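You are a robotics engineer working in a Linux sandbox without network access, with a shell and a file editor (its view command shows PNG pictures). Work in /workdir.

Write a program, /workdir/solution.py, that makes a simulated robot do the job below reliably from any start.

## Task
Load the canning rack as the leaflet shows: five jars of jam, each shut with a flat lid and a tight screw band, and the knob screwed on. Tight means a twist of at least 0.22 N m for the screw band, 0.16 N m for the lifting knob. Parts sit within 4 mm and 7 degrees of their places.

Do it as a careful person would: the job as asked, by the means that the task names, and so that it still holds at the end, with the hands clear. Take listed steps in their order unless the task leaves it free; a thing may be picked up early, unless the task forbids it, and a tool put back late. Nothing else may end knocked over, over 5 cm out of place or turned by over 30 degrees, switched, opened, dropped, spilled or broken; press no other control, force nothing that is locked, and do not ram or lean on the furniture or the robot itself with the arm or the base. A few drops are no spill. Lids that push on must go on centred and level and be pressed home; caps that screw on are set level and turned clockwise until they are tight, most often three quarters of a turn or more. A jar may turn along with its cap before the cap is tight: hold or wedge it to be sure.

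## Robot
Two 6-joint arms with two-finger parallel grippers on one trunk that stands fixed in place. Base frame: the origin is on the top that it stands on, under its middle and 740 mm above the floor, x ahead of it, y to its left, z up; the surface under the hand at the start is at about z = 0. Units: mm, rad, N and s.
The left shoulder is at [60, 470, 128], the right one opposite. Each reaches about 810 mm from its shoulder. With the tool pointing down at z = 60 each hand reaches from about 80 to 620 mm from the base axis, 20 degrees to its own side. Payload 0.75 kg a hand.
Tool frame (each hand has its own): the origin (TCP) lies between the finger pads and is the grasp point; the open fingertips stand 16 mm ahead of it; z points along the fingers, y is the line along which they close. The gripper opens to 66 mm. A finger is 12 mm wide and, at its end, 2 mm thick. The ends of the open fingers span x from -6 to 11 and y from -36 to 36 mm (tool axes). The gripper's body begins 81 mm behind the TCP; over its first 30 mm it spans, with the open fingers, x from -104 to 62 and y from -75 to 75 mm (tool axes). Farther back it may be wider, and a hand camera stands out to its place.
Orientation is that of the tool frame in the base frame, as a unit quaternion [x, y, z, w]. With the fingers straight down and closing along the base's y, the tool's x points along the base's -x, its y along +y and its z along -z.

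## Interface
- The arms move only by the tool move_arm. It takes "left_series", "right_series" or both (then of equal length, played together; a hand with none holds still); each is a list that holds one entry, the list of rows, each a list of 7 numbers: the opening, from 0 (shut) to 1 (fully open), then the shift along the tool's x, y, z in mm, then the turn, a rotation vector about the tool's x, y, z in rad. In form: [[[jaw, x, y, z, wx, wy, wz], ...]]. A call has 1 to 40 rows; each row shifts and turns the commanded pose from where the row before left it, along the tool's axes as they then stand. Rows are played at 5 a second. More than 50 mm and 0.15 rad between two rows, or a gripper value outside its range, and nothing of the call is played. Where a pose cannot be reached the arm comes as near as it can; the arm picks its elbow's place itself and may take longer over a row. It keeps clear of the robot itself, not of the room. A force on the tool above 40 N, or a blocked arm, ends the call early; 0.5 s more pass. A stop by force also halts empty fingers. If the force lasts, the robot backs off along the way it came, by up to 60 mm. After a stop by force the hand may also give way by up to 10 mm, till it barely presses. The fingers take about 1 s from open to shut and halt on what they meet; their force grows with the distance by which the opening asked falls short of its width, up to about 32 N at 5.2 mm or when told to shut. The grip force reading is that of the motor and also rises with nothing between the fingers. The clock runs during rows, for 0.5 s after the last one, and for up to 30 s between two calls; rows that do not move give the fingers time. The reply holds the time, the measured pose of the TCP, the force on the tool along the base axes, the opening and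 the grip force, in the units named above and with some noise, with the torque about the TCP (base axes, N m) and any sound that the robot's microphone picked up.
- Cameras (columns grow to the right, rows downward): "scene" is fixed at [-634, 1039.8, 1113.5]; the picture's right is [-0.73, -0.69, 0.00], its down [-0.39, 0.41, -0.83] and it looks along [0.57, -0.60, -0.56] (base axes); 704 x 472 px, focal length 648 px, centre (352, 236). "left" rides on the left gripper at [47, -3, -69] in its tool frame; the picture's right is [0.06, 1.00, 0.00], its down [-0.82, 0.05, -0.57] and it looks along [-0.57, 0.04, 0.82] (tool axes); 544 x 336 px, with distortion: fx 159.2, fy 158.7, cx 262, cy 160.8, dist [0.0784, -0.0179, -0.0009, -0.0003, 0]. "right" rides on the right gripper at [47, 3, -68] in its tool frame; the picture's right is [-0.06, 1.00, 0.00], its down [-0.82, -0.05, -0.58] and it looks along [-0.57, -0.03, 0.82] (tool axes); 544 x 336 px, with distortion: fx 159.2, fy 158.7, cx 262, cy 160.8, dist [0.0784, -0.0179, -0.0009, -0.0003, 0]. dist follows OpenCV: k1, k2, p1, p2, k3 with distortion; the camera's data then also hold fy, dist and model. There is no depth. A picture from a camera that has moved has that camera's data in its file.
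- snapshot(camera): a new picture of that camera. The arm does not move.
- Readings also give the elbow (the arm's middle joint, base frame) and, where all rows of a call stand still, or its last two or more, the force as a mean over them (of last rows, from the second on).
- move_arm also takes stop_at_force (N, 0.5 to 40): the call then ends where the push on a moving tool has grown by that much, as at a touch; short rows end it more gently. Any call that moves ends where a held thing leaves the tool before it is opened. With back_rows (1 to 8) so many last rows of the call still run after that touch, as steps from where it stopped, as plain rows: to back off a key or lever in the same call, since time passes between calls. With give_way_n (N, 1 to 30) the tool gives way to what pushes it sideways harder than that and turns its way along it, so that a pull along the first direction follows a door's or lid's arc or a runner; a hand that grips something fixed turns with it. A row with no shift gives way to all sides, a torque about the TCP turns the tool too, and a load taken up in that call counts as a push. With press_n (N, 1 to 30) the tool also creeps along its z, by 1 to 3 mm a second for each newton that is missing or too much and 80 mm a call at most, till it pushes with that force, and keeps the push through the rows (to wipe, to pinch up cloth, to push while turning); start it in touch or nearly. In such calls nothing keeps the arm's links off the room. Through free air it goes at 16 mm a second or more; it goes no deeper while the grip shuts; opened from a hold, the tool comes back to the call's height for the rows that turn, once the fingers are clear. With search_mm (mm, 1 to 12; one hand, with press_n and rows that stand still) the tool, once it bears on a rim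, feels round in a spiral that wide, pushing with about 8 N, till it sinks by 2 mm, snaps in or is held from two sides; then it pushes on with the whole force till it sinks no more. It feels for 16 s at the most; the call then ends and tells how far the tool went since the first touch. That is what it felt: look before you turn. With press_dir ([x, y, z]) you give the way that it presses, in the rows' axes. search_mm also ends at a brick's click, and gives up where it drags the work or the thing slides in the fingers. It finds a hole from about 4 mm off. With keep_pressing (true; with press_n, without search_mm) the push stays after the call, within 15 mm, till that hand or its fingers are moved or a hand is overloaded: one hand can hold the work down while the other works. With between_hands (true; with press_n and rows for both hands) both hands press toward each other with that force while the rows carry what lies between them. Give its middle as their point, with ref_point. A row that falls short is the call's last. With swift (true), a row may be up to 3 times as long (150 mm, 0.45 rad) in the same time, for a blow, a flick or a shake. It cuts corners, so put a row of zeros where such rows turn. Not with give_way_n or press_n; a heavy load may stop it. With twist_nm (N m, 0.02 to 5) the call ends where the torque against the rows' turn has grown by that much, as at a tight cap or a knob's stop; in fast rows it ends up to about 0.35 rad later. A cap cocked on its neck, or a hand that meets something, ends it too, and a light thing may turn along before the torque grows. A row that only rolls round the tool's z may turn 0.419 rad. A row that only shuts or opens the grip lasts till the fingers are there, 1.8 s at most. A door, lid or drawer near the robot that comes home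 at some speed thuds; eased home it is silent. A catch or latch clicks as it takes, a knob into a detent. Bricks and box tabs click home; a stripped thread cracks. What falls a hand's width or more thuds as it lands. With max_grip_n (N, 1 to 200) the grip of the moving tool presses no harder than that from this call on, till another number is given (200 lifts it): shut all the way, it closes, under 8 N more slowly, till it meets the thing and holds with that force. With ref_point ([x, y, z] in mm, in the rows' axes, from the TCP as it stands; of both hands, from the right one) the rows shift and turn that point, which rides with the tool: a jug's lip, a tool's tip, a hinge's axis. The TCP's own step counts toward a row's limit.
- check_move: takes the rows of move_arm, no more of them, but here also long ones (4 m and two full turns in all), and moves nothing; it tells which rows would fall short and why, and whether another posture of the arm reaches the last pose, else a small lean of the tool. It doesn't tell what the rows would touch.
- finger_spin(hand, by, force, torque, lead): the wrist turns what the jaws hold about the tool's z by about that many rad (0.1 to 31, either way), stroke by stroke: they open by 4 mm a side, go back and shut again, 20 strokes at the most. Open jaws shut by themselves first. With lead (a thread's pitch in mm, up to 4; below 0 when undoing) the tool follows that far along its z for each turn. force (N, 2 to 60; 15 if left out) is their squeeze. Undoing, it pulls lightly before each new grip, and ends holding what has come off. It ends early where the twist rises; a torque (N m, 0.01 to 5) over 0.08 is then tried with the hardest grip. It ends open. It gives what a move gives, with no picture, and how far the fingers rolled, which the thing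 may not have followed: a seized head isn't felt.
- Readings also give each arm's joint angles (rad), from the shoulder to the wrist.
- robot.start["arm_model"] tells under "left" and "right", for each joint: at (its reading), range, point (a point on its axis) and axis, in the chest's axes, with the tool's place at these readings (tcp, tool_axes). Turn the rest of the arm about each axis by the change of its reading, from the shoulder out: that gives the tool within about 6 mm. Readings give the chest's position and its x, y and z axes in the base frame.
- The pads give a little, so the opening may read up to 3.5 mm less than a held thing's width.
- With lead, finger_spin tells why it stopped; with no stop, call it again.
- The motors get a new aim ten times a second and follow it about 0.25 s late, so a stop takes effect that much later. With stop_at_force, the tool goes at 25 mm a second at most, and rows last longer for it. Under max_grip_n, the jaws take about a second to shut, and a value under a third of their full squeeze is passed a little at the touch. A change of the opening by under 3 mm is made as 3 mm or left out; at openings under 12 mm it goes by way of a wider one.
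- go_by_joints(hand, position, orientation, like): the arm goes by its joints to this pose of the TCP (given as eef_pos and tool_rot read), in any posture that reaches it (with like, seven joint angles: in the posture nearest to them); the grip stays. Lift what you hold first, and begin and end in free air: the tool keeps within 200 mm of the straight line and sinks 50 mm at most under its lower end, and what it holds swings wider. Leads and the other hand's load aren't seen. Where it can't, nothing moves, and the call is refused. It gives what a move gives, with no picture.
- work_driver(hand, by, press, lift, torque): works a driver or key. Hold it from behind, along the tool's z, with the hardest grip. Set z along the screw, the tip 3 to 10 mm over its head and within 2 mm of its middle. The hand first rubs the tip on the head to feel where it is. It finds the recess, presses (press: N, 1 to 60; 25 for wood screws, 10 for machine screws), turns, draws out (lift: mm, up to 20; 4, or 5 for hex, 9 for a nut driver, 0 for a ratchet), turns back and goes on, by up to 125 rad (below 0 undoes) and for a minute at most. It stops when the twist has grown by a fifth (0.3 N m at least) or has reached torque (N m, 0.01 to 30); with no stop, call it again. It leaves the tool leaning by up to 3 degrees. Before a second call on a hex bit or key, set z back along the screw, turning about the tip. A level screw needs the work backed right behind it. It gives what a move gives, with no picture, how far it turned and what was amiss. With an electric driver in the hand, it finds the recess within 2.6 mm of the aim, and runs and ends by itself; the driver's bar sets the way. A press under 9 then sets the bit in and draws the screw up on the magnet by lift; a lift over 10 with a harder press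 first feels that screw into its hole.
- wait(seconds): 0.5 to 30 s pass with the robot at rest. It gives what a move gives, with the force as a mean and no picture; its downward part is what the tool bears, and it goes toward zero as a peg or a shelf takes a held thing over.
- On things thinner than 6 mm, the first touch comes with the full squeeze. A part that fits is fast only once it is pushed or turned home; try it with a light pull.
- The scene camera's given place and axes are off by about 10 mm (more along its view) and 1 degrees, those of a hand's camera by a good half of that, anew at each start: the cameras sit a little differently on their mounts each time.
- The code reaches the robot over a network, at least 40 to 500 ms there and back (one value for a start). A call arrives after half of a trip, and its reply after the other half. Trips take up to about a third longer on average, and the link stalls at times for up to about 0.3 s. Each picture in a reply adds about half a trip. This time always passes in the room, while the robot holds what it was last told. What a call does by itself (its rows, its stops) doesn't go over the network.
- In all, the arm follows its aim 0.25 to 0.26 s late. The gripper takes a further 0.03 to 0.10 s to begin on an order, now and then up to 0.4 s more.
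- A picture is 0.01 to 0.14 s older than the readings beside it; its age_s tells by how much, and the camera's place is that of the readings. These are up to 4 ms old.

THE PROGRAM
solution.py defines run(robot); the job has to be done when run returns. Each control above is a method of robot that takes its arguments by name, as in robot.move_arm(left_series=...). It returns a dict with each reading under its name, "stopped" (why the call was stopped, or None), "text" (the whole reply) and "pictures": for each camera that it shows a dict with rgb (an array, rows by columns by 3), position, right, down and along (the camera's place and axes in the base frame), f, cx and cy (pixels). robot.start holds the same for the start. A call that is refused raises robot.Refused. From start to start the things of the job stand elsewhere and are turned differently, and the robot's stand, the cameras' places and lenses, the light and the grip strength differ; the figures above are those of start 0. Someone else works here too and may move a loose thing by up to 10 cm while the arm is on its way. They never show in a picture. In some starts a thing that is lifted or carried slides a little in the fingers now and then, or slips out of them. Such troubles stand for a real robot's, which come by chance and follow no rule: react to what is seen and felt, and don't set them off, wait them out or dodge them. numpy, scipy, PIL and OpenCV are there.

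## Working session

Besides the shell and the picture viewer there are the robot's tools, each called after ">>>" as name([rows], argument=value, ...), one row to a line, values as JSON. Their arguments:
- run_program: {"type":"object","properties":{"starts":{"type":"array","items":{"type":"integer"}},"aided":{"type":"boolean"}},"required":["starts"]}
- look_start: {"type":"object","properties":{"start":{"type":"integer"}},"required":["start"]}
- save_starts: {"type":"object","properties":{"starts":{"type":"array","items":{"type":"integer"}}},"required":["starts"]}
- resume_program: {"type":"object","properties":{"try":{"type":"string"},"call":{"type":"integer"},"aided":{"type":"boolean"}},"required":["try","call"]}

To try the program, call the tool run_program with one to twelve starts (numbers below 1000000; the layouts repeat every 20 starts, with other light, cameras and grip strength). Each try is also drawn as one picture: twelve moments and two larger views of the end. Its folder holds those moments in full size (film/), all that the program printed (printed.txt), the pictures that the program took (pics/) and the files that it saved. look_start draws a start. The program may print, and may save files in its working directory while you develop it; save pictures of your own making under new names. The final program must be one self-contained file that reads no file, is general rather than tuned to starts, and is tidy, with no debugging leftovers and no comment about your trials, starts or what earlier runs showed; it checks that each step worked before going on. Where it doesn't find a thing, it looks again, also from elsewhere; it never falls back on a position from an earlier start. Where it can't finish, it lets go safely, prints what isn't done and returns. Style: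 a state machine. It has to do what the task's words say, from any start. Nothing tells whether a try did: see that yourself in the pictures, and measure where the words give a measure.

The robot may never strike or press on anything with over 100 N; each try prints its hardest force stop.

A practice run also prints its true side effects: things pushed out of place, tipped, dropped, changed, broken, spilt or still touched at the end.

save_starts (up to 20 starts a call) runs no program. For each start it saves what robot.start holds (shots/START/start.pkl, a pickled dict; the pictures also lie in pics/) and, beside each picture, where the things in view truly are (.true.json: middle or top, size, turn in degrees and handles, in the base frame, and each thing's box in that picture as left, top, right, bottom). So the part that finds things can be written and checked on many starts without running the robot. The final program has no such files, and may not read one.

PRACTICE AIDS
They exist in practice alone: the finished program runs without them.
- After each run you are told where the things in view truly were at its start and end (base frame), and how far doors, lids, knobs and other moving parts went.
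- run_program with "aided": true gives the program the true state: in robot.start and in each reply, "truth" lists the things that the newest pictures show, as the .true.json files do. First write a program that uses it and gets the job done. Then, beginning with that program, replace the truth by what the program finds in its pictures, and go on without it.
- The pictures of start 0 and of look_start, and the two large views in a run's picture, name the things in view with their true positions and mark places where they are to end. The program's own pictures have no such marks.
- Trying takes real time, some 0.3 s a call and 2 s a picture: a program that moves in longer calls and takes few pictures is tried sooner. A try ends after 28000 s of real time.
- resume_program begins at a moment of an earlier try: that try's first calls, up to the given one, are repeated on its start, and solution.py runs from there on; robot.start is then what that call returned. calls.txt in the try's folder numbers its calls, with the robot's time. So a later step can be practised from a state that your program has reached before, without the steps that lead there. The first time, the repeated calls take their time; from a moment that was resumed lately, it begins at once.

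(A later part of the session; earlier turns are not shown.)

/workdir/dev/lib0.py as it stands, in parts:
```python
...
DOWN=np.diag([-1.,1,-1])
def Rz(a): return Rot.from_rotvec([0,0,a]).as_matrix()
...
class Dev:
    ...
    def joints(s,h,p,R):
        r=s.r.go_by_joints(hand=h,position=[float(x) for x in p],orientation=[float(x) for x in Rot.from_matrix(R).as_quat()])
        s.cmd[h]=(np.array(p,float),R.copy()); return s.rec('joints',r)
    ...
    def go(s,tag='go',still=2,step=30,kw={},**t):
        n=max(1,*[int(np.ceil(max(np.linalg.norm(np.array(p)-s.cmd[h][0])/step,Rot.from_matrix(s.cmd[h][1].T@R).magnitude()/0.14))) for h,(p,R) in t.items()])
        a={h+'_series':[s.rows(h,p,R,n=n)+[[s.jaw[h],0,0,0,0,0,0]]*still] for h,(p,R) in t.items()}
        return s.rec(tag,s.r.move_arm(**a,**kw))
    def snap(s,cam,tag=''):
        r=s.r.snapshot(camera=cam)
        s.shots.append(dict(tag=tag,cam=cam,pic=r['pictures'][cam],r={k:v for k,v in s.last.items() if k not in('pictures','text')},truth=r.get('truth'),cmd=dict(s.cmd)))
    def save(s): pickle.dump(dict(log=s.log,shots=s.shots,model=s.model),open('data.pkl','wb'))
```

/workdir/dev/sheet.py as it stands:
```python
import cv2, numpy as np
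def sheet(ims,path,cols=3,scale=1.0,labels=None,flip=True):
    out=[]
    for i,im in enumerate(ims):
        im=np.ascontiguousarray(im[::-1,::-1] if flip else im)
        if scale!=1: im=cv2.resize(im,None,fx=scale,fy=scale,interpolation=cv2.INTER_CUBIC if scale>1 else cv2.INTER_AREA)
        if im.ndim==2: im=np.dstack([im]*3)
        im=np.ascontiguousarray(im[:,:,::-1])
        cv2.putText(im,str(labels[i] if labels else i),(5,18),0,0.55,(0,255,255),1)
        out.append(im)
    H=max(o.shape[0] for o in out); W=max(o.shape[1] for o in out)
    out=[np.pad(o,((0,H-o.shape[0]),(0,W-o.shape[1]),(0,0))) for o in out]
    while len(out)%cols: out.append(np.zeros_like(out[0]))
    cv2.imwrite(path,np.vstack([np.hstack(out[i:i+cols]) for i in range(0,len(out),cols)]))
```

View /workdir/v/a.png

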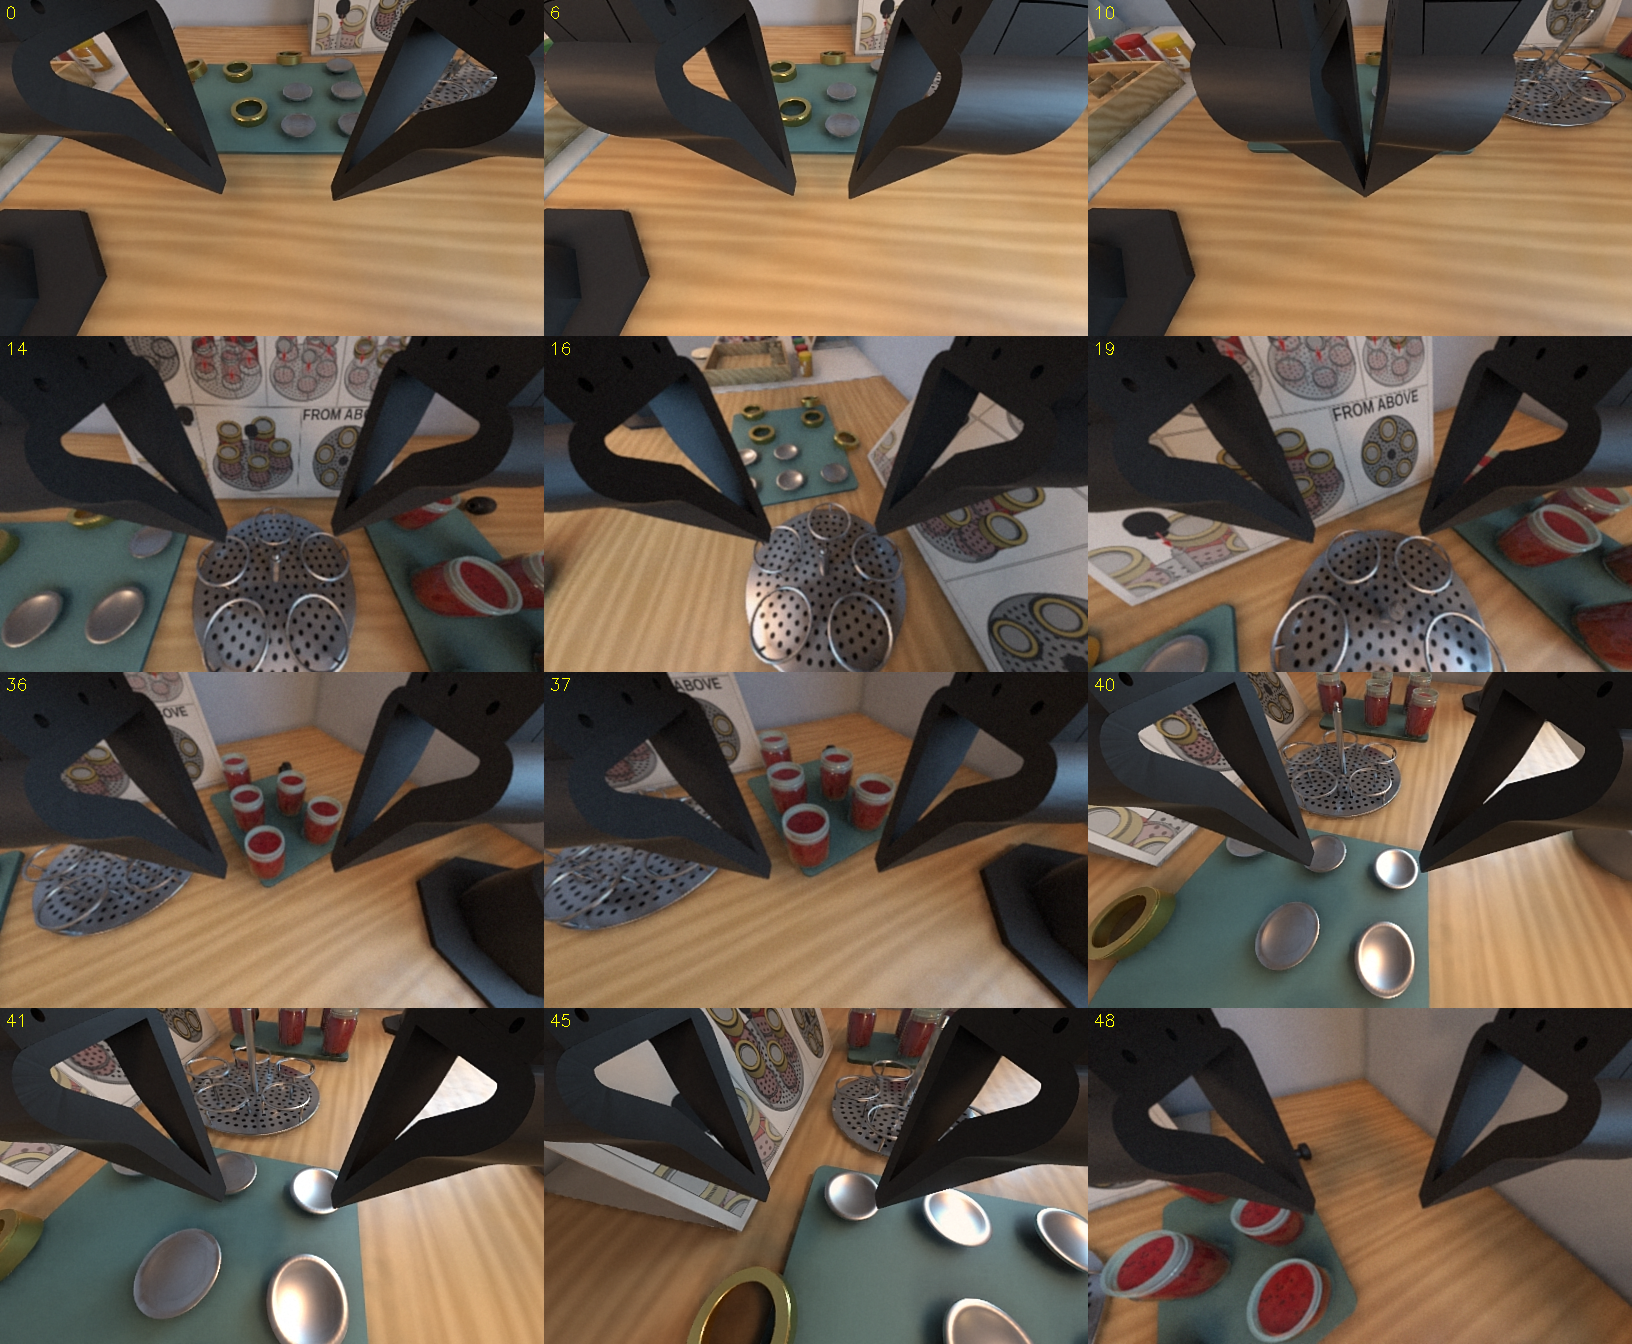

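```bash
cd /workdir; python3 -c "
import pickle,numpy as np
from scipy.spatial.transform import Rotation as Rot
np.set_printoptions(precision=2,suppress=True,linewidth=200)
for run in ['003_start0','003_start3']:
  D=pickle.load(open(f'runs/{run}/data.pkl','rb'))
  for i,l in enumerate(D['log'][:34]):
    if i in range(3,10): continue
    h='right' if i<22 else 'left'
    if h not in l['cmd']: continue
    r=l['r'];p,R=l['cmd'][h]
    print(i,h[0],r['time'],p,np.array(r[h+'_eef_pos'])-p,np.degrees(Rot.from_matrix(Rot.from_quat(r[h+'_tool_rot']).as_matrix()@R.T).as_rotvec()),np.array(r[h+'_joint angles'])[[0,4,6]],r['stopped'],[ (k,v) for k,v in r.items() if 'short' in k or ('allow' in k and h in k)])
" | cut -c1-260 | head -42
```

```text
1 r 3.3 [ 200. -200.  200.] [ 0.8  0.4 -5.8] [-1.03  0.46  0.34] [1.09 0.   1.08] None []
2 r 5.6 [ 120. -180.  130.] [ 0.5 -0.7 -1.5] [-0.23  0.11  0.11] [1.36 0.   1.36] None [("right joints allow a turn about the tool's z of", [1.571, -4.363])]
10 r 32.7 [ 200. -250.  220.] [-1.5 -2.3 -8.5] [-1.15  0.8   0.23] [1. 0. 1.] None [("right joints allow a turn about the tool's z of", [1.92, -4.014])]
11 r 36.0 [404. -63. 170.] [-1.1 -0.6 -8.2] [-0.69  0.69  0.11] [0.87 0.   0.87] None [("right joints allow a turn about the tool's z of", [2.094, -3.84])]
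12 r 38.8 [404. -63. 170.] [-0.6 -0.4 -8.2] [-0.89  0.77 -0.12] [0.87 0.   0.17] None [("right joints allow a turn about the tool's z of", [2.793, -3.142])]
13 r 41.5 [404. -63. 170.] [-0.8 -0.2 -9.1] [-0.9   0.89 -0.03] [ 0.87  0.   -0.53] None [("right joints allow a turn about the tool's z of", [3.491, -2.443])]
14 r 46.2 [404. -63. 170.] [ -1.1  -0.7 -10.7] [-1.09  1.01  0.12] [0.87 0.   1.57] None [("right joints allow a turn about the tool's z of", [1.396, -4.538])]
15 r 49.0 [404. -63. 170.] [ -0.7  -0.4 -13.8] [-1.23  1.03  0.19] [0.87 0.   2.27] None [("right joints allow a turn about the tool's z of", [0.698, -5.236])]
16 r 51.7 [476. -63. 140.] [-27.   -0.3   0.5] [ -0.93   0.46 -27.07] [0.81 0.   1.28] None [("right joints allow a turn about the tool's z of", [1.745, -4.189])]
17 r 53.3 [426.25   5.48 140.  ] [ 23.15 -68.48   0.7 ] [ -0.81   0.35 -27.07] [0.81 0.   1.28] None [("right joints allow a turn about the tool's z of", [1.745, -4.189])]
18 r 55.6 [345.75 -20.68 140.  ] [ 21.35 -29.12 -12.  ] [ -2.08   0.81 -26.85] [0.94 0.   1.41] None [("right joints allow a turn about the tool's z of", [1.571, -4.363])]
19 r 58.0 [ 345.75 -105.32  140.  ] [-19.35 -17.18  -6.3 ] [ -1.62   0.69 -27.07] [0.92 0.   1.39] None [("right joints allow a turn about the tool's z of", [1.571, -4.363])]
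20 r 60.4 [ 426.25 -131.48  140.  ] [-40.25 -54.22  -6.5 ] [ -1.27   0.81 -27.18] [0.72 0.   1.19] None [("right joints allow a turn about the tool's z of", [1.745, -4.189])]
21 r 63.5 [ 300. -280.  200.] [-91.2  21.8   4.9] [ -0.58   0.12 -27.07] [0.96 0.   1.43] None [("right joints allow a turn about the tool's z of", [1.571, -4.363])]
22 l 67.2 [404. -63. 170.] [-38.8  75.2   2.4] [0.92 0.46 0.  ] [0.98 0.   0.98] None [("left joints allow a turn about the tool's z of", [4.014, -1.92])]
23 l 69.9 [404. -63. 170.] [-39.2  74.2   2.6] [ 0.82  0.42 -0.12] [0.98 0.   1.68] None [("left joints allow a turn about the tool's z of", [0.0, 0.0])]
24 l 72.7 [404. -63. 170.] [-40.2  74.6  -0.1] [ 1.29  0.78 -0.12] [0.99 0.   2.38] None [("left joints allow a turn about the tool's z of", [0.0, 0.0])]
25 l 77.6 [404. -63. 170.] [-40.3  73.9   3. ] [0.85 0.66 0.23] [0.99 0.   0.29] None [("left joints allow a turn about the tool's z of", [0.0, 0.0])]
26 l 80.3 [404. -63. 170.] [-40.1  74.2   2.4] [1.   0.66 0.44] [ 0.99 -0.   -0.41] None [("left joints allow a turn about the tool's z of", [0.0, 0.0])]
27 l 81.9 [476. -63. 140.] [-112.2   74.1   32.2] [  0.37   1.24 -79.77] [ 0.99 -0.   -0.41] None [("left joints allow a turn about the tool's z of", [2.618, -3.316])]
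28 l 84.3 [426.25   5.48 140.  ] [-4.35 65.72 19.5 ] [  0.5    2.61 -79.92] [ 0.83 -0.   -0.56] None [("left joints allow a turn about the tool's z of", [2.443, -3.491])]
29 l 86.6 [345.75 -20.68 140.  ] [ 36.15 166.88  26.7 ] [  0.37   2.37 -80.09] [ 0.79 -0.   -0.61] None [("left joints allow a turn about the tool's z of", [2.443, -3.665])]
30 l 88.9 [ 345.75 -105.32  140.  ] [-45.55 238.12  28.5 ] [  0.62   1.99 -80.18] [ 0.95 -0.   -0.45] None [("left joints allow a turn about the tool's z of", [2.618, -3.491])]
31 l 91.4 [ 426.25 -131.48  140.  ] [-139.75  181.98   32.8 ] [  0.62   1.   -80.18] [ 1.08 -0.   -0.33] None [("left joints allow a turn about the tool's z of", [2.618, -3.316])]
32 l 94.6 [300. 280. 200.] [ 192.8 -125.2    1.6] [  0.12   1.49 -80.02] [ 0.63 -0.   -0.77] None [("left joints allow a turn about the tool's z of", [2.269, -3.84])]
33 l 97.0 [300. 280. 200.] [ 193.2 -125.4    3.5] [  0.     1.12 -80.02] [ 0.63 -0.   -0.77] None []
1 r 3.5 [ 200. -200.  200.] [ 0.8  0.  -5.7] [-1.26  0.57  0.11] [1.09 0.   1.09] None []
2 r 5.5 [ 120. -180.  130.] [ 1.4 -1.5 -1.2] [-0.46  0.11  0.11] [1.36 0.   1.36] None [("right joints allow a turn about the tool's z of", [1.571, -4.363])]
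10 r 25.9 [ 200. -250.  220.] [-1.  -0.9 -8.5] [-1.26  0.69  0.11] [1. 0. 1.] None [("right joints allow a turn about the tool's z of", [1.92, -4.014])]
11 r 28.9 [371. -35. 170.] [-0.5 -1.2 -9.1] [-0.69  0.46  0.  ] [0.95 0.   0.95] None [("right joints allow a turn about the tool's z of", [2.094, -4.014])]
12 r 31.1 [371. -35. 170.] [ 0.2 -0.7 -9.5] [-1.07  0.59 -0.38] [ 0.95 -0.    0.26] None [("right joints allow a turn about the tool's z of", [2.793, -3.316])]
13 r 33.3 [371. -35. 170.] [-0.1 -0.9 -7.7] [-1.09  0.58 -0.19] [ 0.95 -0.   -0.45] None [("right joints allow a turn about the tool's z of", [3.491, -2.618])]
14 r 37.5 [371. -35. 170.] [-0.2 -1.1 -8.8] [-1.11  0.65  0.23] [ 0.95 -0.    1.64] None [("right joints allow a turn about the tool's z of", [1.396, -4.712])]
15 r 39.8 [371. -35. 170.] [  0.4  -0.3 -13.4] [-1.2   0.71  0.28] [ 0.95 -0.    2.34] None [("right joints allow a turn about the tool's z of", [0.698, -5.411])]
16 r 42.2 [443. -35. 140.] [-23.6  -0.6   1.4] [ -0.69   0.35 -24.13] [0.88 0.   1.3 ] None [("right joints allow a turn about the tool's z of", [1.745, -4.363])]
17 r 43.2 [393.25  33.48 140.  ] [ 26.15 -69.08   1.4 ] [ -0.69   0.35 -24.13] [0.88 0.   1.3 ] None [("right joints allow a turn about the tool's z of", [1.745, -4.363])]
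18 r 45.2 [312.75   7.32 140.  ] [ 20.75 -31.22  -9.6 ] [ -2.08   0.69 -23.79] [1.02 0.   1.44] None [("right joints allow a turn about the tool's z of", [1.571, -4.363])]
19 r 47.0 [312.75 -77.32 140.  ] [-12.85 -25.98  -3.  ] [ -1.73   0.58 -24.12] [0.99 0.   1.41] None [("right joints allow a turn about the tool's z of", [1.571, -4.363])]
20 r 48.8 [ 393.25 -103.48  140.  ] [-29.25 -56.22  -4.3 ] [ -1.62   0.92 -24.37] [ 0.8  -0.    1.22] None [("right joints allow a turn about the tool's z of", [1.745, -4.189])]
21 r 51.4 [ 300. -280.  200.] [-91.8  -0.8   4.8] [ -0.46   0.12 -24.13] [0.91 0.   1.33] None [("right joints allow a turn about the tool's z of", [1.745, -4.363])]
22 l 54.2 [371. -35. 170.] [-17.1  39.1  -1.3] [1.26 0.8  0.11] [1.01 0.   1.01] None [("left joints allow a turn about the tool's z of", [4.014, -1.92])]
23 l 56.5 [371. -35. 170.] [-17.4  37.7 -16.5] [ 2.1   1.26 -0.23] [1.01 0.   1.71] None [("left joints allow a turn about the tool's z of", [4.712, -1.222])]
```

```bash
cd /workdir
python3 -c "
import sys; sys.path.insert(0,'dev')
from sheet import *; import pickle
D=pickle.load(open('runs/003_start0/data.pkl','rb')); S=D['shots']
g=lambda a:(255*(a/255.)**0.55).astype(np.uint8)
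sheet([g(S[i]['pic']['rgb'][120:336]) for i in (0,4,8)],'v/a.png',cols=1,scale=2.6)
print([S[i]['r']['left_width'] for i in range(0,14,2)],[S[i]['r']['right_width'] for i in range(0,14,2)])
"
```

```text
[66.0, 57.1, 50.0, 33.0, 16.0, 0.0, 66.0] [66.0, 57.1, 50.0, 33.0, 16.0, 0.0, 66.0]
```

View /workdir/v/a.png

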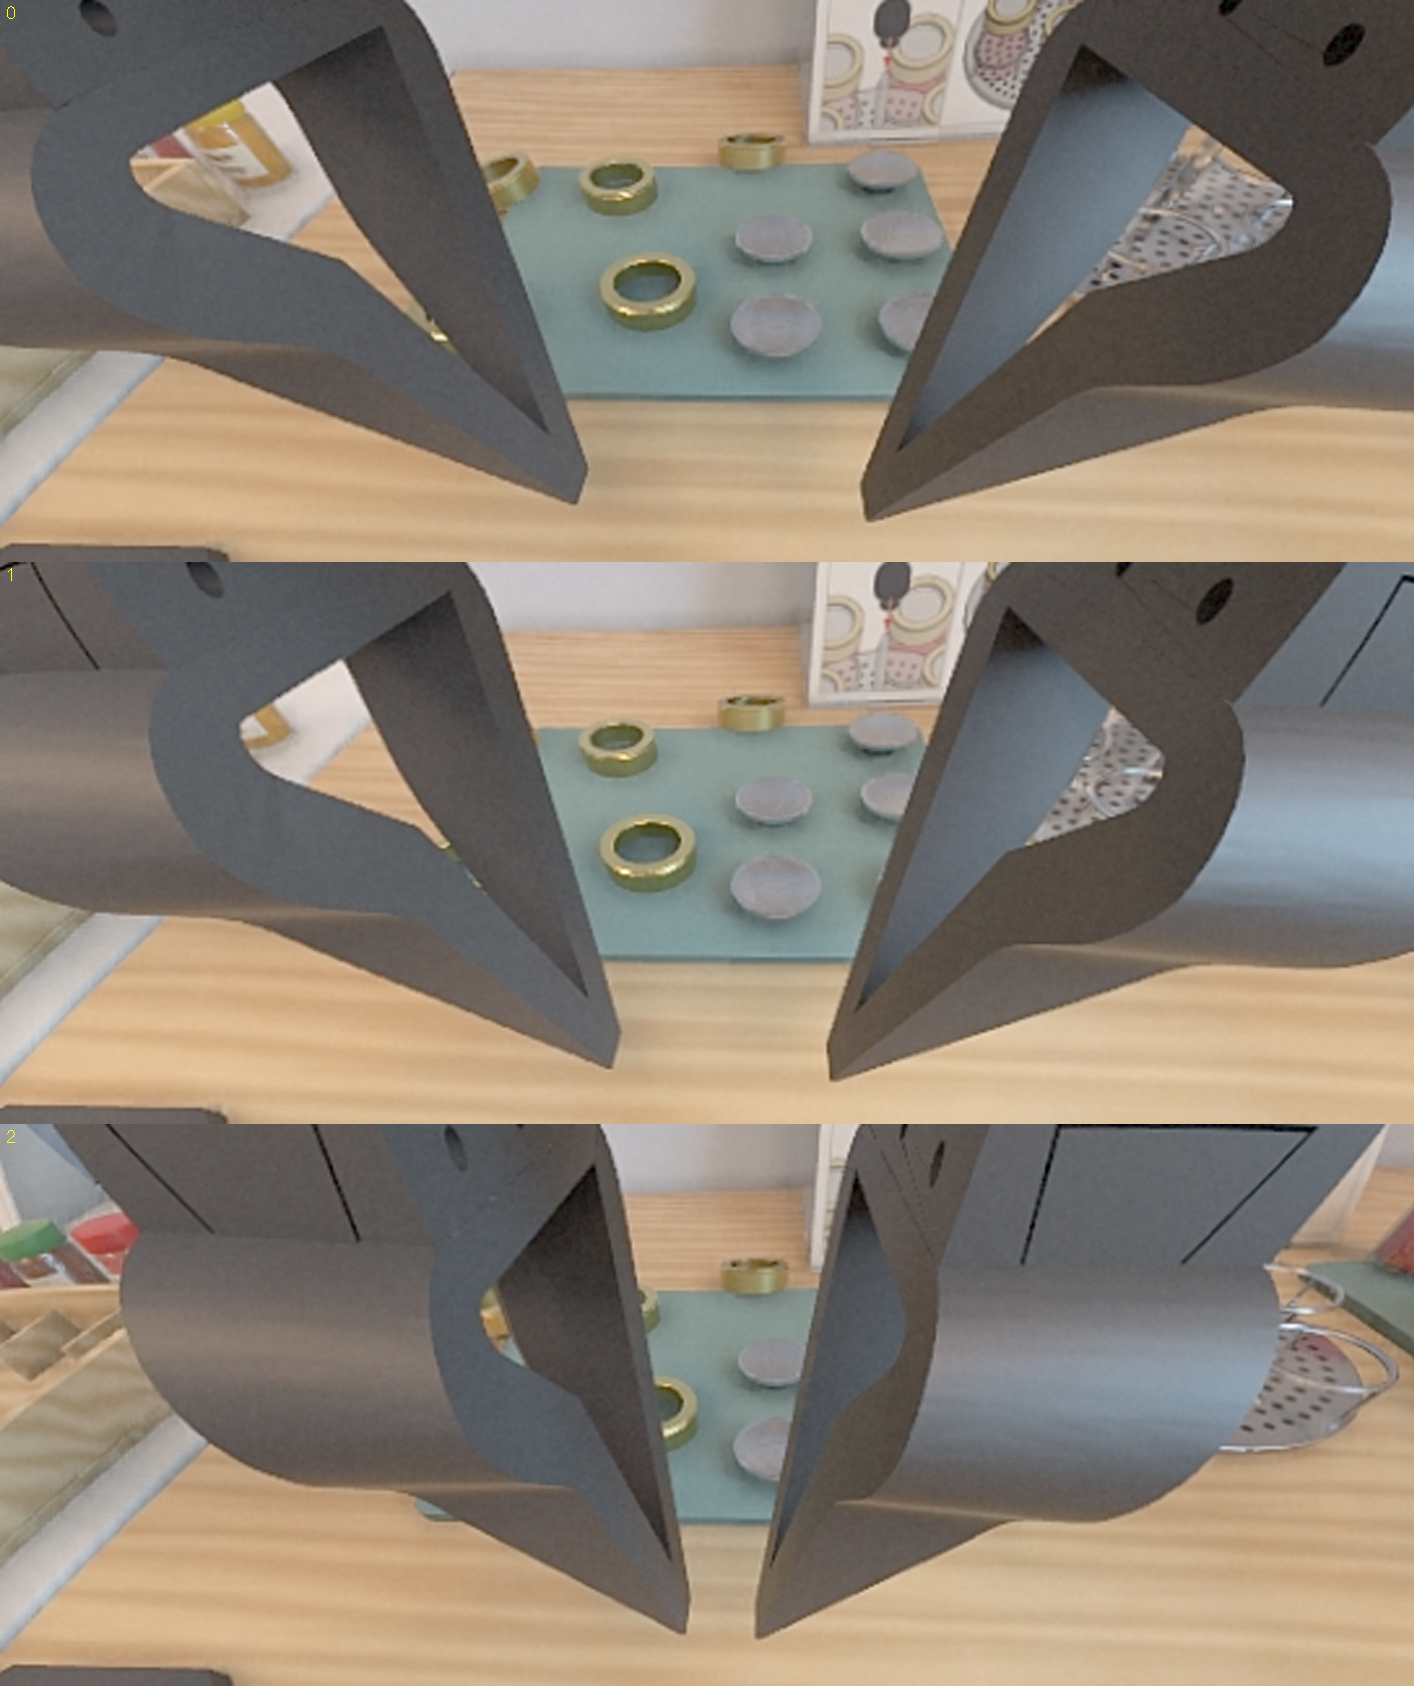

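```bash
cd /workdir; cat > dev/fingerba.py <<'EOF'
import sys,pickle,cv2,numpy as np
sys.path.insert(0,'/workdir/dev')
from sheet import sheet
from scipy.spatial.transform import Rotation as Rot
from scipy.optimize import least_squares
np.set_printoptions(precision=2,suppress=True,linewidth=200)
def proj(P,pic):
    x=P[...,0]/P[...,2]; y=P[...,1]/P[...,2]; k1,k2,p1,p2,k3=pic['dist']; r2=np.minimum(x*x+y*y,4.2); g=1+r2*(k1+r2*k2)
    return np.stack([pic['f']*(x*g+2*p1*x*y+p2*(r2+2*x*x))+pic['cx'],pic['fy']*(y*g+p1*(r2+2*y*y)+2*p2*x*y)+pic['cy']],-1)
def nominal(pic,r,h):
    Rm=Rot.from_quat(r[h+'_tool_rot']).as_matrix(); t=np.array(r[h+'_eef_pos'])
    C=Rm.T@np.array([pic['right'],pic['down'],pic['along']]).T
    return Rot.from_matrix(C).as_matrix(),Rm.T@(pic['position']-t)
def tocam(P,nom,x):
    R=nom[0]@Rot.from_rotvec(x[3:]).as_matrix(); return (P-nom[1]-nom[0]@x[:3])@R
cams=[]
for run in ('003_start0','003_start3'):
    S=pickle.load(open(f'/workdir/runs/{run}/data.pkl','rb'))['shots']
    for h in('left','right'):
        v=[s for s in S if s['tag']=='open' and s['cam']==h and s['r'][h+'_width']>10]
        cams.append(dict(name=run+h,nom=nominal(v[0]['pic'],v[0]['r'],h),pics=[(s['pic'],s['r'][h+'_width']) for s in v]))
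for s in range(20):
    if s in(0,3): continue
    d=pickle.load(open(f'/workdir/shots/{s}/start.pkl','rb'))
    for h in('left','right'): cams.append(dict(name=f'{s}{h}',nom=nominal(d['pictures'][h],d,h),pics=[(d['pictures'][h],66.)]))
man={66:[[(588,467),(577,504),(440,62),(160,354)],[(861,484),(869,521),(1045,50),(1290,406)]],50:[[(621,470),(612,506),(502,62),(240,358)],[(827,482),(832,518),(975,50),(1180,405)]],16:[[(690,476),(686,510),(612,50),(440,375)],[(756,478),(758,514),(850,30),(1010,397)]]}
c=cams[0];pic=c['pics'][0][0]
def f(x):
    M=x[6:].reshape(4,3); o=[]
    for w,v in man.items():
        for sg,pts in zip((1,-1),v):
            P=M+[0,w/2,0]; P=P*[1,sg,1]; uv=np.array([543.5,335.5])-np.array(pts)/2.6
            o.append(((proj(tocam(P,c['nom'],x[:6]),pic)-uv)*np.array([1,1,.1,.2])[:,None]).ravel())
    return np.concatenate(o+[x[:3]/6,x[3:6]/0.01,[(M[0,2]+M[1,2])/2-16,(M[0,0]+M[1,0])/2]])
r=least_squares(f,np.r_[np.zeros(6),-5,0,16,5,0,16,-20,0,-50,30,10,-30]); M=r.x[6:].reshape(4,3); print(r.x[:6],M,np.abs(r.fun).max())
# model: segments (A,top),(A,B),(B2,kink)
segs=np.array([[M[0],M[2]],[M[0],M[1]],[M[1],M[3]]])
T=[np.linspace(.08,.92,24),np.linspace(.25,.75,4),np.linspace(.08,.85,24)]
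def pts(segs,w,dt=0):
    P=np.concatenate([s[0]+(t+dt)[:,None]*(s[1]-s[0]) for s,t in zip(segs,T)])+[0,w/2,0]
    return np.concatenate([P,P*[1,-1,1]])
sgn=np.concatenate([np.full(24,-1),np.full(28,1)]); sgn=np.r_[sgn,-sgn]
def geo(segs,w,nom,x,pic):
    a=proj(tocam(pts(segs,w),nom,x),pic); b=proj(tocam(pts(segs,w,.01),nom,x),pic); t=b-a; t/=np.linalg.norm(t,axis=1)[:,None]
    return a,np.stack([-t[:,1],t[:,0]],1)*sgn[:,None]
def samp(im,uv): return cv2.remap(im,uv[...,0].astype('f4'),uv[...,1].astype('f4'),cv2.INTER_LINEAR,borderMode=cv2.BORDER_REPLICATE)
def gray(p):
    if 'g' not in p: p['g']=cv2.GaussianBlur(p['rgb'].astype('f4').mean(2),(0,0),.6)
    return p['g']
def measure(segs,w,nom,x,pic,R):
    a,n=geo(segs,w,nom,x,pic); s=np.arange(-R-1,R+1.01,.25)
    pr=samp(gray(pic),a[:,None]+s[None,:,None]*n[:,None]); g=pr[:,4:]-pr[:,:-4]; s=s[2:-2]
    k=np.clip((g/(pr[:,:-4]+10)).argmax(1),4,len(s)-5); i=np.arange(len(a))
    win=k[:,None]+np.arange(-4,5); gw=np.maximum(g[i[:,None],win],0)**3+1e-9
    d=(gw*s[win]).sum(1)/gw.sum(1); ok=(g[i,k]>6)&(a>3).all(1)&(a<[540,332]).all(1)
    return a+d[:,None]*n,n,ok
a,n=geo(segs,66,c['nom'],r.x[:6],pic); print('polarity',[(samp(gray(pic),(a+3*n)[None])-samp(gray(pic),(a-3*n)[None]))[0,i:j].mean() for i,j in((0,24),(24,28),(28,52),(52,76),(76,80),(80,104))])
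if (samp(gray(pic),(a+3*n)[None])-samp(gray(pic),(a-3*n)[None])).mean()<0: sgn=-sgn
rng=np.random.default_rng(0)
def coarse(c):
    pic,w=c['pics'][0]; g=np.log(cv2.GaussianBlur(gray(pic),(0,0),1.5)+5); best=np.zeros(6); sd=np.array([5,5,9,.008,.008,.008])
    for it,(N,k,off) in enumerate([(500,1,8),(300,.35,5),(200,.12,3),(150,.05,2)]):
        X=best+rng.normal(size=(N,6))*sd*k; X[0]=best; sc=[]
        for x in X:
            a,n=geo(segs,w,c['nom'],x,pic); sc.append(np.clip(samp(g,(a+off*n)[None])-samp(g,(a-off*n)[None]),-.3,.6).mean())
        best=X[np.argmax(sc)]
    return best
def fitcam(c,Rs):
    for R in Rs:
        c['m']=[measure(segs,w,c['nom'],c['x'],p,R) for p,w in c['pics']]
        c['x']=least_squares(lambda x:res(c,segs,x),c['x'],loss='cauchy',f_scale=.4,x_scale=[1,1,1,.01,.01,.01]).x
def res(c,segs,x):
    o=[]
    for (p,w),(m,_,ok) in zip(c['pics'],c['m']):
        a,n=geo(segs,w,c['nom'],x,p); o.append(((a-m)*n).sum(1)*ok)
    return np.concatenate(o+[x[:3]/30,x[3:]/0.05])
for c in cams: c['x']=coarse(c); fitcam(c,[8,5,3])
for it in range(3):
    def F(z):
        sg=z[:18].reshape(3,2,3)
        return np.concatenate([res(c,sg,z[18+6*i:24+6*i]) for i,c in enumerate(cams)]+[((sg-segs)*.02).ravel(),(sg[1,:,1]-sg[1,:,1].mean())*3,(sg[0,0]-sg[1,0])*1,[(sg[1,:,2].mean()-16)*.01]])
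    from scipy.sparse import lil_matrix
    z=np.r_[segs.ravel(),np.concatenate([c['x'] for c in cams])]; n=len(F(z)); Sp=lil_matrix((n,len(z))); Sp[:,:18]=1; k=0
    for i,c in enumerate(cams):
        m=len(res(c,segs,c['x'])); Sp[k:k+m,18+6*i:24+6*i]=1; k+=m
    from scipy.optimize._numdiff import approx_derivative,group_columns
    gr=group_columns(Sp)
    for j in range(6):
        r0=F(z); J=approx_derivative(F,z,method='2-point',abs_step=1e-5,sparsity=(Sp,gr)).toarray(); W=1/(1+(r0/.4)**2)
        z=z-np.linalg.solve(J.T@(J*W[:,None])+1e-6*np.eye(len(z)),J.T@(W*r0))
    segs=z[:18].reshape(3,2,3)
    for i,c in enumerate(cams): c['x']=z[18+6*i:24+6*i]; fitcam(c,[4,2.5])
    print(segs.reshape(3,6))
X=np.array([c['x'] for c in cams]); X[:,3:]=np.degrees(X[:,3:]); print('mean',X.mean(0),'sd',X.std(0),'max',np.abs(X).max(0))
print([(c['name'],round(float(np.median(np.abs(res(c,segs,c['x'])))),2)) for c in cams]); print(X[:4])
pickle.dump((segs,[(c['name'],c['nom'],c['x']) for c in cams]),open('/workdir/dev/finger.pkl','wb'))
EOF
time python3 dev/fingerba.py
```

```text
[-1.78  0.75 -1.84  0.   -0.01 -0.  ] [[ -4.55  -0.19  15.54]
 [  4.53   0.3   16.57]
 [-33.32   8.61 -51.4 ]
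 [ 18.15  20.8  -38.24]] 1.5443275036564843
polarity [np.float32(-54.476856), np.float32(-63.03841), np.float32(-74.512825), np.float32(-72.43281), np.float32(-105.814896), np.float32(-92.60569)]
[[ -0.8   -0.03  15.38 -26.52   7.16 -54.47]
 [ -0.8   -0.09  15.38   0.72  -0.06  15.45]
 [ 12.37   9.42  -1.64  18.25  22.21 -31.08]]
[[ -0.69   0.02  15.48 -26.53   7.19 -55.31]
 [ -0.68   0.06  15.49  -0.65   0.05  15.49]
 [ 14.31  13.38 -10.52  18.73  23.49 -33.21]]
[[ -0.68  -0.    15.41 -27.47   7.46 -57.72]
 [ -0.69  -0.1   15.4   -1.32  -0.12  14.6 ]
 [ 15.59  16.31 -17.09  18.92  23.71 -33.96]]
mean [-0.39 -0.12 -0.1   0.01  0.29  0.03] sd [2.83 3.38 7.32 0.36 0.41 0.36] max [ 6.62  9.46 15.38  0.81  1.32  0.77]
[('003_start0left', 0.08), ('003_start0right', 0.09), ('003_start3left', 0.09), ('003_start3right', 0.08), ('1left', 0.09), ('1right', 0.1), ('2left', 0.07), ('2right', 0.09), ('4left', 0.07), ('4right', 0.1), ('5left', 0.05), ('5right', 0.09), ('6left', 0.09), ('6right', 0.07), ('7left', 0.05), ('7right', 0.1), ('8left', 0.05), ('8right', 0.07), ('9left', 0.05), ('9right', 0.07), ('10left', 0.07), ('10right', 0.07), ('11left', 0.07), ('11right', 0.08), ('12left', 0.06), ('12right', 0.1), ('13left', 0.08), ('13right', 0.05), ('14left', 0.11), ('14right', 0.08), ('15left', 0.08), ('15right', 0.08), ('16left', 0.07), ('16right', 0.08), ('17left', 0.06), ('17right', 0.09), ('18left', 0.08), ('18right', 0.09), ('19left', 0.07), ('19right', 0.09)]
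[[-2.17 -1.14 -5.66  0.74 -0.15 -0.08]
 [-1.24  0.71 -5.86  0.1   0.24  0.12]
 [-1.84  5.4  -0.95  0.55  0.24  0.38]
 [ 2.26 -2.46 12.53 -0.35  0.37 -0.27]]
real	0m19.152s
user	0m20.540s
sys	0m0.460s
```

```bash
cd /workdir; python3 - <<'EOF'
s=open('dev/fingerba.py').read()
s=s.replace("((sg-segs)*.02).ravel(),(sg[1,:,1]-sg[1,:,1].mean())*3,(sg[0,0]-sg[1,0])*1,[(sg[1,:,2].mean()-16)*.01]","((sg-segs)*.02).ravel(),(sg[1,:,1]-sg[1,:,1].mean())*3,(sg[0,0]-sg[1,0])*20,np.array([sg[0,1,2]+52,sg[2,1,2]+36,sg[2,0,2]-sg[1,1,2],sg[2,0,0]-sg[1,1,0],sg[1,0,2]-sg[1,1,2]])*20")
s=s.replace("for it in range(3):\n    def F","for it in range(5):\n    def F")
s+='''
ims=[]
for i in (0,3,7,30):
    c=cams[i]; p,w=c['pics'][0]; im=cv2.resize((255*(p['rgb']/255.)**.6).astype('u1'),None,fx=8,fy=8,interpolation=cv2.INTER_CUBIC)
    for sg in(1,-1):
        for s_ in segs:
            P=(s_[0]+np.linspace(0,1,30)[:,None]*(s_[1]-s_[0])+[0,w/2,0])*[1,sg,1]; uv=(proj(tocam(P,c['nom'],c['x']),p)+.5)*8-.5
            cv2.polylines(im,[uv.round().astype('i4')],False,(255,0,0),1)
    ims.append(im[110*8:170*8,180*8:345*8])
sheet(ims,'/workdir/v/a.png',cols=2,scale=.55)
'''
open('dev/fingerba.py','w').write(s)
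EOF
time python3 dev/fingerba.py | tail -9 | cut -c1-300
```

```text
[[ -0.59  -0.02  15.85 -25.45   6.89 -52.  ]
 [ -0.59  -0.01  15.85   9.17   0.03  15.85]
 [  9.17   1.78  15.85  19.39  24.64 -36.  ]]
mean [-0.38 -0.25  0.06  0.    0.28  0.04] sd [2.85 3.38 7.34 0.38 0.4  0.36] max [ 6.78  9.46 15.2   0.78  1.29  0.74]
[('003_start0left', 0.09), ('003_start0right', 0.11), ('003_start3left', 0.1), ('003_start3right', 0.1), ('1left', 0.08), ('1right', 0.08), ('2left', 0.08), ('2right', 0.09), ('4left', 0.09), ('4right', 0.07), ('5left', 0.06), ('5right', 0.08), ('6left', 0.09), ('6right', 0.06), ('7left', 0.07), ('7
[[-2.31 -1.32 -5.43  0.69 -0.07 -0.1 ]
 [-1.12  0.69 -5.68  0.21  0.18  0.15]
 [-1.9   5.36 -0.81  0.64  0.28  0.39]
 [ 2.35 -2.57 12.73 -0.32  0.3  -0.26]]
real	0m22.460s
user	0m25.616s
sys	0m0.404s
```

View /workdir/v/a.png

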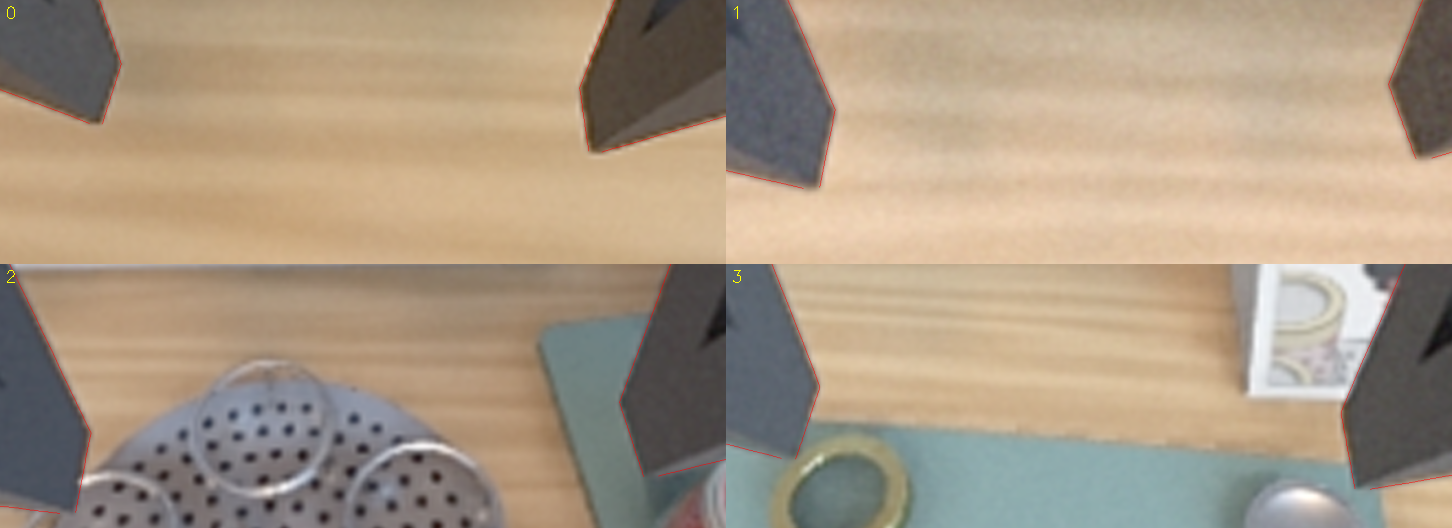

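```bash
cd /workdir
cat > dev/kin.py <<'EOF'
import numpy as np
from scipy.spatial.transform import Rotation as Rot
J6=[0,1,3,4,5,6]
def rv(v): return Rot.from_rotvec(v).as_matrix()
class Kin:
    def __init__(s,m,chest):
        s.at=np.array(m['at'])[J6]; s.pt=np.array(m['point'])[J6]+chest; s.ax=np.array(m['axis'])[J6]; s.ax/=np.linalg.norm(s.ax,axis=1)[:,None]
        s.tcp=np.array(m['tcp'])+chest; s.R=Rot.from_matrix(np.array(m['tool_axes']).T).as_matrix(); s.rng=np.array(m['range'])[J6]
    def fk(s,q):
        R=np.eye(3); t=np.zeros(3); A=[];P=[]
        for j in range(6):
            A.append(R@s.ax[j]); P.append(R@s.pt[j]+t); Rj=rv(s.ax[j]*(q[j]-s.at[j])); t=t+R@(s.pt[j]-Rj@s.pt[j]); R=R@Rj
        p=R@s.tcp+t; A=np.array(A)
        return p,R@s.R,np.vstack([np.cross(A,p-np.array(P)).T,A.T])
    def ik(s,p,R,q):
        q=np.array(q,float)
        for i in range(30):
            p0,R0,J=s.fk(q); e=np.r_[p-p0,Rot.from_matrix(R@R0.T).as_rotvec()*200]; J=J*np.array([1,1,1,200,200,200])[:,None]
            if np.linalg.norm(e)<1e-3: break
            d=np.linalg.solve(J.T@J+4*np.eye(6),J.T@e); q+=d*min(1,.5/np.abs(d).max())
        return q,np.linalg.norm(e)
EOF
cat > solution.py <<'EOF'
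import sys; sys.path.insert(0,'/workdir/dev')
from lib0 import *
def run(robot):
    d=Dev(robot)
    T=robot.start['truth']
    get=lambda n:[np.array(t['centre']) for t in T if t['name']==n]
    rack=get('canning rack')[0]
    d.joints('left',[300,250,200],DOWN); d.joints('right',[300,-250,200],DOWN)
    rng=np.random.default_rng(0)
    for base in ({'left':[260,350,150],'right':[260,-330,170]},{'left':[440,200,120],'right':[200,-100,130]},{'left':[220,60,110],'right':[450,-280,150]}):
        for i in range(24):
            s=[2,5,12][i%3]
            d.go('fric',**{h:(np.array(base[h])+rng.normal(0,s,3),DOWN@rv(rng.normal(0,s*0.006,3))) for h in base})
    d.go(right=([300,-250,200],DOWN),left=([300,250,200],DOWN))
    for j in [1,.76,.4,1]:
        d.jaw={'left':j,'right':j}
        d.go(left=([170,200,120],DOWN),right=([170,-170,160],DOWN),still=5)
        d.snap('left','open'); d.snap('right','open')
    h='right'; d.go(left=([300,250,200],DOWN))
    for off,z,a in [((-60,-30),200,0),((-40,-30),150,0),((-40,-30),150,-.8),((-40,-30),150,-1.6),((-40,-30),150,.6),((-72,0),130,0),((0,-72),130,0),((-90,-60),110,-.7)]:
        d.go(**{h:([rack[0]+off[0],rack[1]+off[1],z],DOWN@Rz(a))}); d.snap(h,'rack')
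    d.go(right=([300,-200,200],DOWN))
    for n,h,zs in (('canning jar','right',(150,112)),('flat lid','left',(110,60)),('screw band','left',(110,62))):
        for c in get(n)[:3]:
            d.go(**{h:([c[0],c[1],160],DOWN)})
            for z in zs:
                d.go(**{h:([c[0],c[1],z],DOWN)}); d.snap(h,n)
            d.go(**{h:([c[0],c[1],160],DOWN)})
    d.go(right=([500,-390,150],DOWN)); d.snap('right','knob')
    d.go(right=([540,-400,110],DOWN)); d.snap('right','knob')
    d.save()
EOF
```

```text
(no output)
```

>>> run_program(starts=[0,3], aided=true)

```text
start 0: the program ran to its end; ended at 244 s after 163 calls; force stops 0; side effects: none; picture: runs/004_start0/film.png
truly, at the start (base frame, mm): canning rack middle [404.0, -63.0, 50.0], turned -89.0 degrees; canning jar middle [288.0, -244.0, 41.0], turned 36.0 degrees; flat lid middle [291.0, 107.0, 19.0], turned 90.0 degrees; canning jar middle [383.0, -258.0, 41.0], turned 93.0 degrees; flat lid middle [375.0, 107.0, 19.0], turned 90.0 degrees; canning jar middle [492.0, -278.0, 41.0], turned -81.0 degrees; flat lid middle [459.0, 107.0, 19.0], turned 90.0 degrees; canning jar middle [302.0, -349.0, 41.0], turned 93.0 degrees; flat lid middle [291.0, 189.0, 19.0], turned 90.0 degrees; canning jar middle [388.0, -344.0, 41.0], turned 93.0 degrees; flat lid middle [375.0, 189.0, 19.0], turned 90.0 degrees; screw band middle [326.0, 266.0, 16.0], turned 90.0 degrees; screw band middle [510.0, 205.0, 13.0], turned 21.0 degrees; screw band middle [451.0, 306.0, 16.0], turned -166.0 degrees; screw band middle [461.0, 401.0, 13.0], turned -116.0 degrees; screw band middle [304.0, 370.0, 16.0], turned -16.0 degrees
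truly, at the end (base frame, mm): canning rack middle [404.0, -63.0, 50.0], turned -89.0 degrees; canning jar middle [288.0, -244.0, 41.0], turned 36.0 degrees; flat lid middle [291.0, 107.0, 19.0], turned 90.0 degrees; canning jar middle [383.0, -258.0, 41.0], turned 93.0 degrees; flat lid middle [375.0, 107.0, 19.0], turned 90.0 degrees; canning jar middle [492.0, -278.0, 41.0], turned -81.0 degrees; flat lid middle [459.0, 107.0, 19.0], turned 90.0 degrees; canning jar middle [302.0, -349.0, 41.0], turned 93.0 degrees; flat lid middle [291.0, 189.0, 19.0], turned 90.0 degrees; canning jar middle [388.0, -344.0, 41.0], turned 93.0 degrees; flat lid middle [375.0, 189.0, 19.0], turned 90.0 degrees; screw band middle [510.0, 205.0, 13.0], turned 21.0 degrees; screw band middle [451.0, 306.0, 16.0], turned -166.0 degrees; screw band middle [461.0, 401.0, 13.0], turned -116.0 degrees; screw band middle [304.0, 370.0, 16.0], turned -16.0 degrees; lifting knob middle [509.0, -401.0, 16.0], turned 5.0 degrees

start 3: the program ran to its end; ended at 203 s after 163 calls; force stops 0; side effects: none; picture: runs/004_start3/film.png
truly, at the start (base frame, mm): canning rack middle [371.0, -35.0, 50.0], turned -93.0 degrees; canning jar middle [286.0, -203.0, 41.0], turned 88.0 degrees; flat lid middle [297.0, 154.0, 19.0], turned 87.0 degrees; canning jar middle [372.0, -206.0, 41.0], turned 88.0 degrees; flat lid middle [381.0, 149.0, 19.0], turned 87.0 degrees; canning jar middle [458.0, -209.0, 41.0], turned 88.0 degrees; flat lid middle [465.0, 145.0, 19.0], turned 87.0 degrees; canning jar middle [260.0, -317.0, 41.0], turned 20.0 degrees; flat lid middle [301.0, 235.0, 19.0], turned 87.0 degrees; canning jar middle [381.0, -333.0, 41.0], turned 56.0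 degrees; flat lid middle [385.0, 231.0, 19.0], turned 87.0 degrees; screw band middle [305.0, 317.0, 16.0], turned 87.0 degrees; screw band middle [389.0, 313.0, 16.0], turned 87.0 degrees; screw band middle [510.0, 274.0, 16.0], turned -118.0 degrees; screw band middle [310.0, 399.0, 16.0], turned 87.0 degrees; screw band middle [396.0, 439.0, 14.0], turned 66.0 degrees
truly, at the end (base frame, mm): canning rack middle [371.0, -35.0, 50.0], turned -93.0 degrees; canning jar middle [286.0, -203.0, 41.0], turned 88.0 degrees; flat lid middle [297.0, 154.0, 19.0], turned 87.0 degrees; canning jar middle [372.0, -206.0, 41.0], turned 88.0 degrees; flat lid middle [381.0, 149.0, 19.0], turned 87.0 degrees; canning jar middle [458.0, -209.0, 41.0], turned 88.0 degrees; flat lid middle [465.0, 145.0, 19.0], turned 87.0 degrees; flat lid middle [301.0, 235.0, 19.0], turned 87.0 degrees; canning jar middle [381.0, -333.0, 41.0], turned 56.0 degrees; flat lid middle [385.0, 231.0, 19.0], turned 87.0 degrees; screw band middle [305.0, 317.0, 16.0], turned 87.0 degrees; screw band middle [389.0, 313.0, 16.0], turned 87.0 degrees; screw band middle [510.0, 274.0, 16.0], turned -118.0 degrees; screw band middle [310.0, 399.0, 16.0], turned 87.0 degrees; screw band middle [396.0, 439.0, 14.0], turned 66.0 degrees; lifting knob middle [484.0, -306.0, 21.0], turned 133.0 degrees
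```

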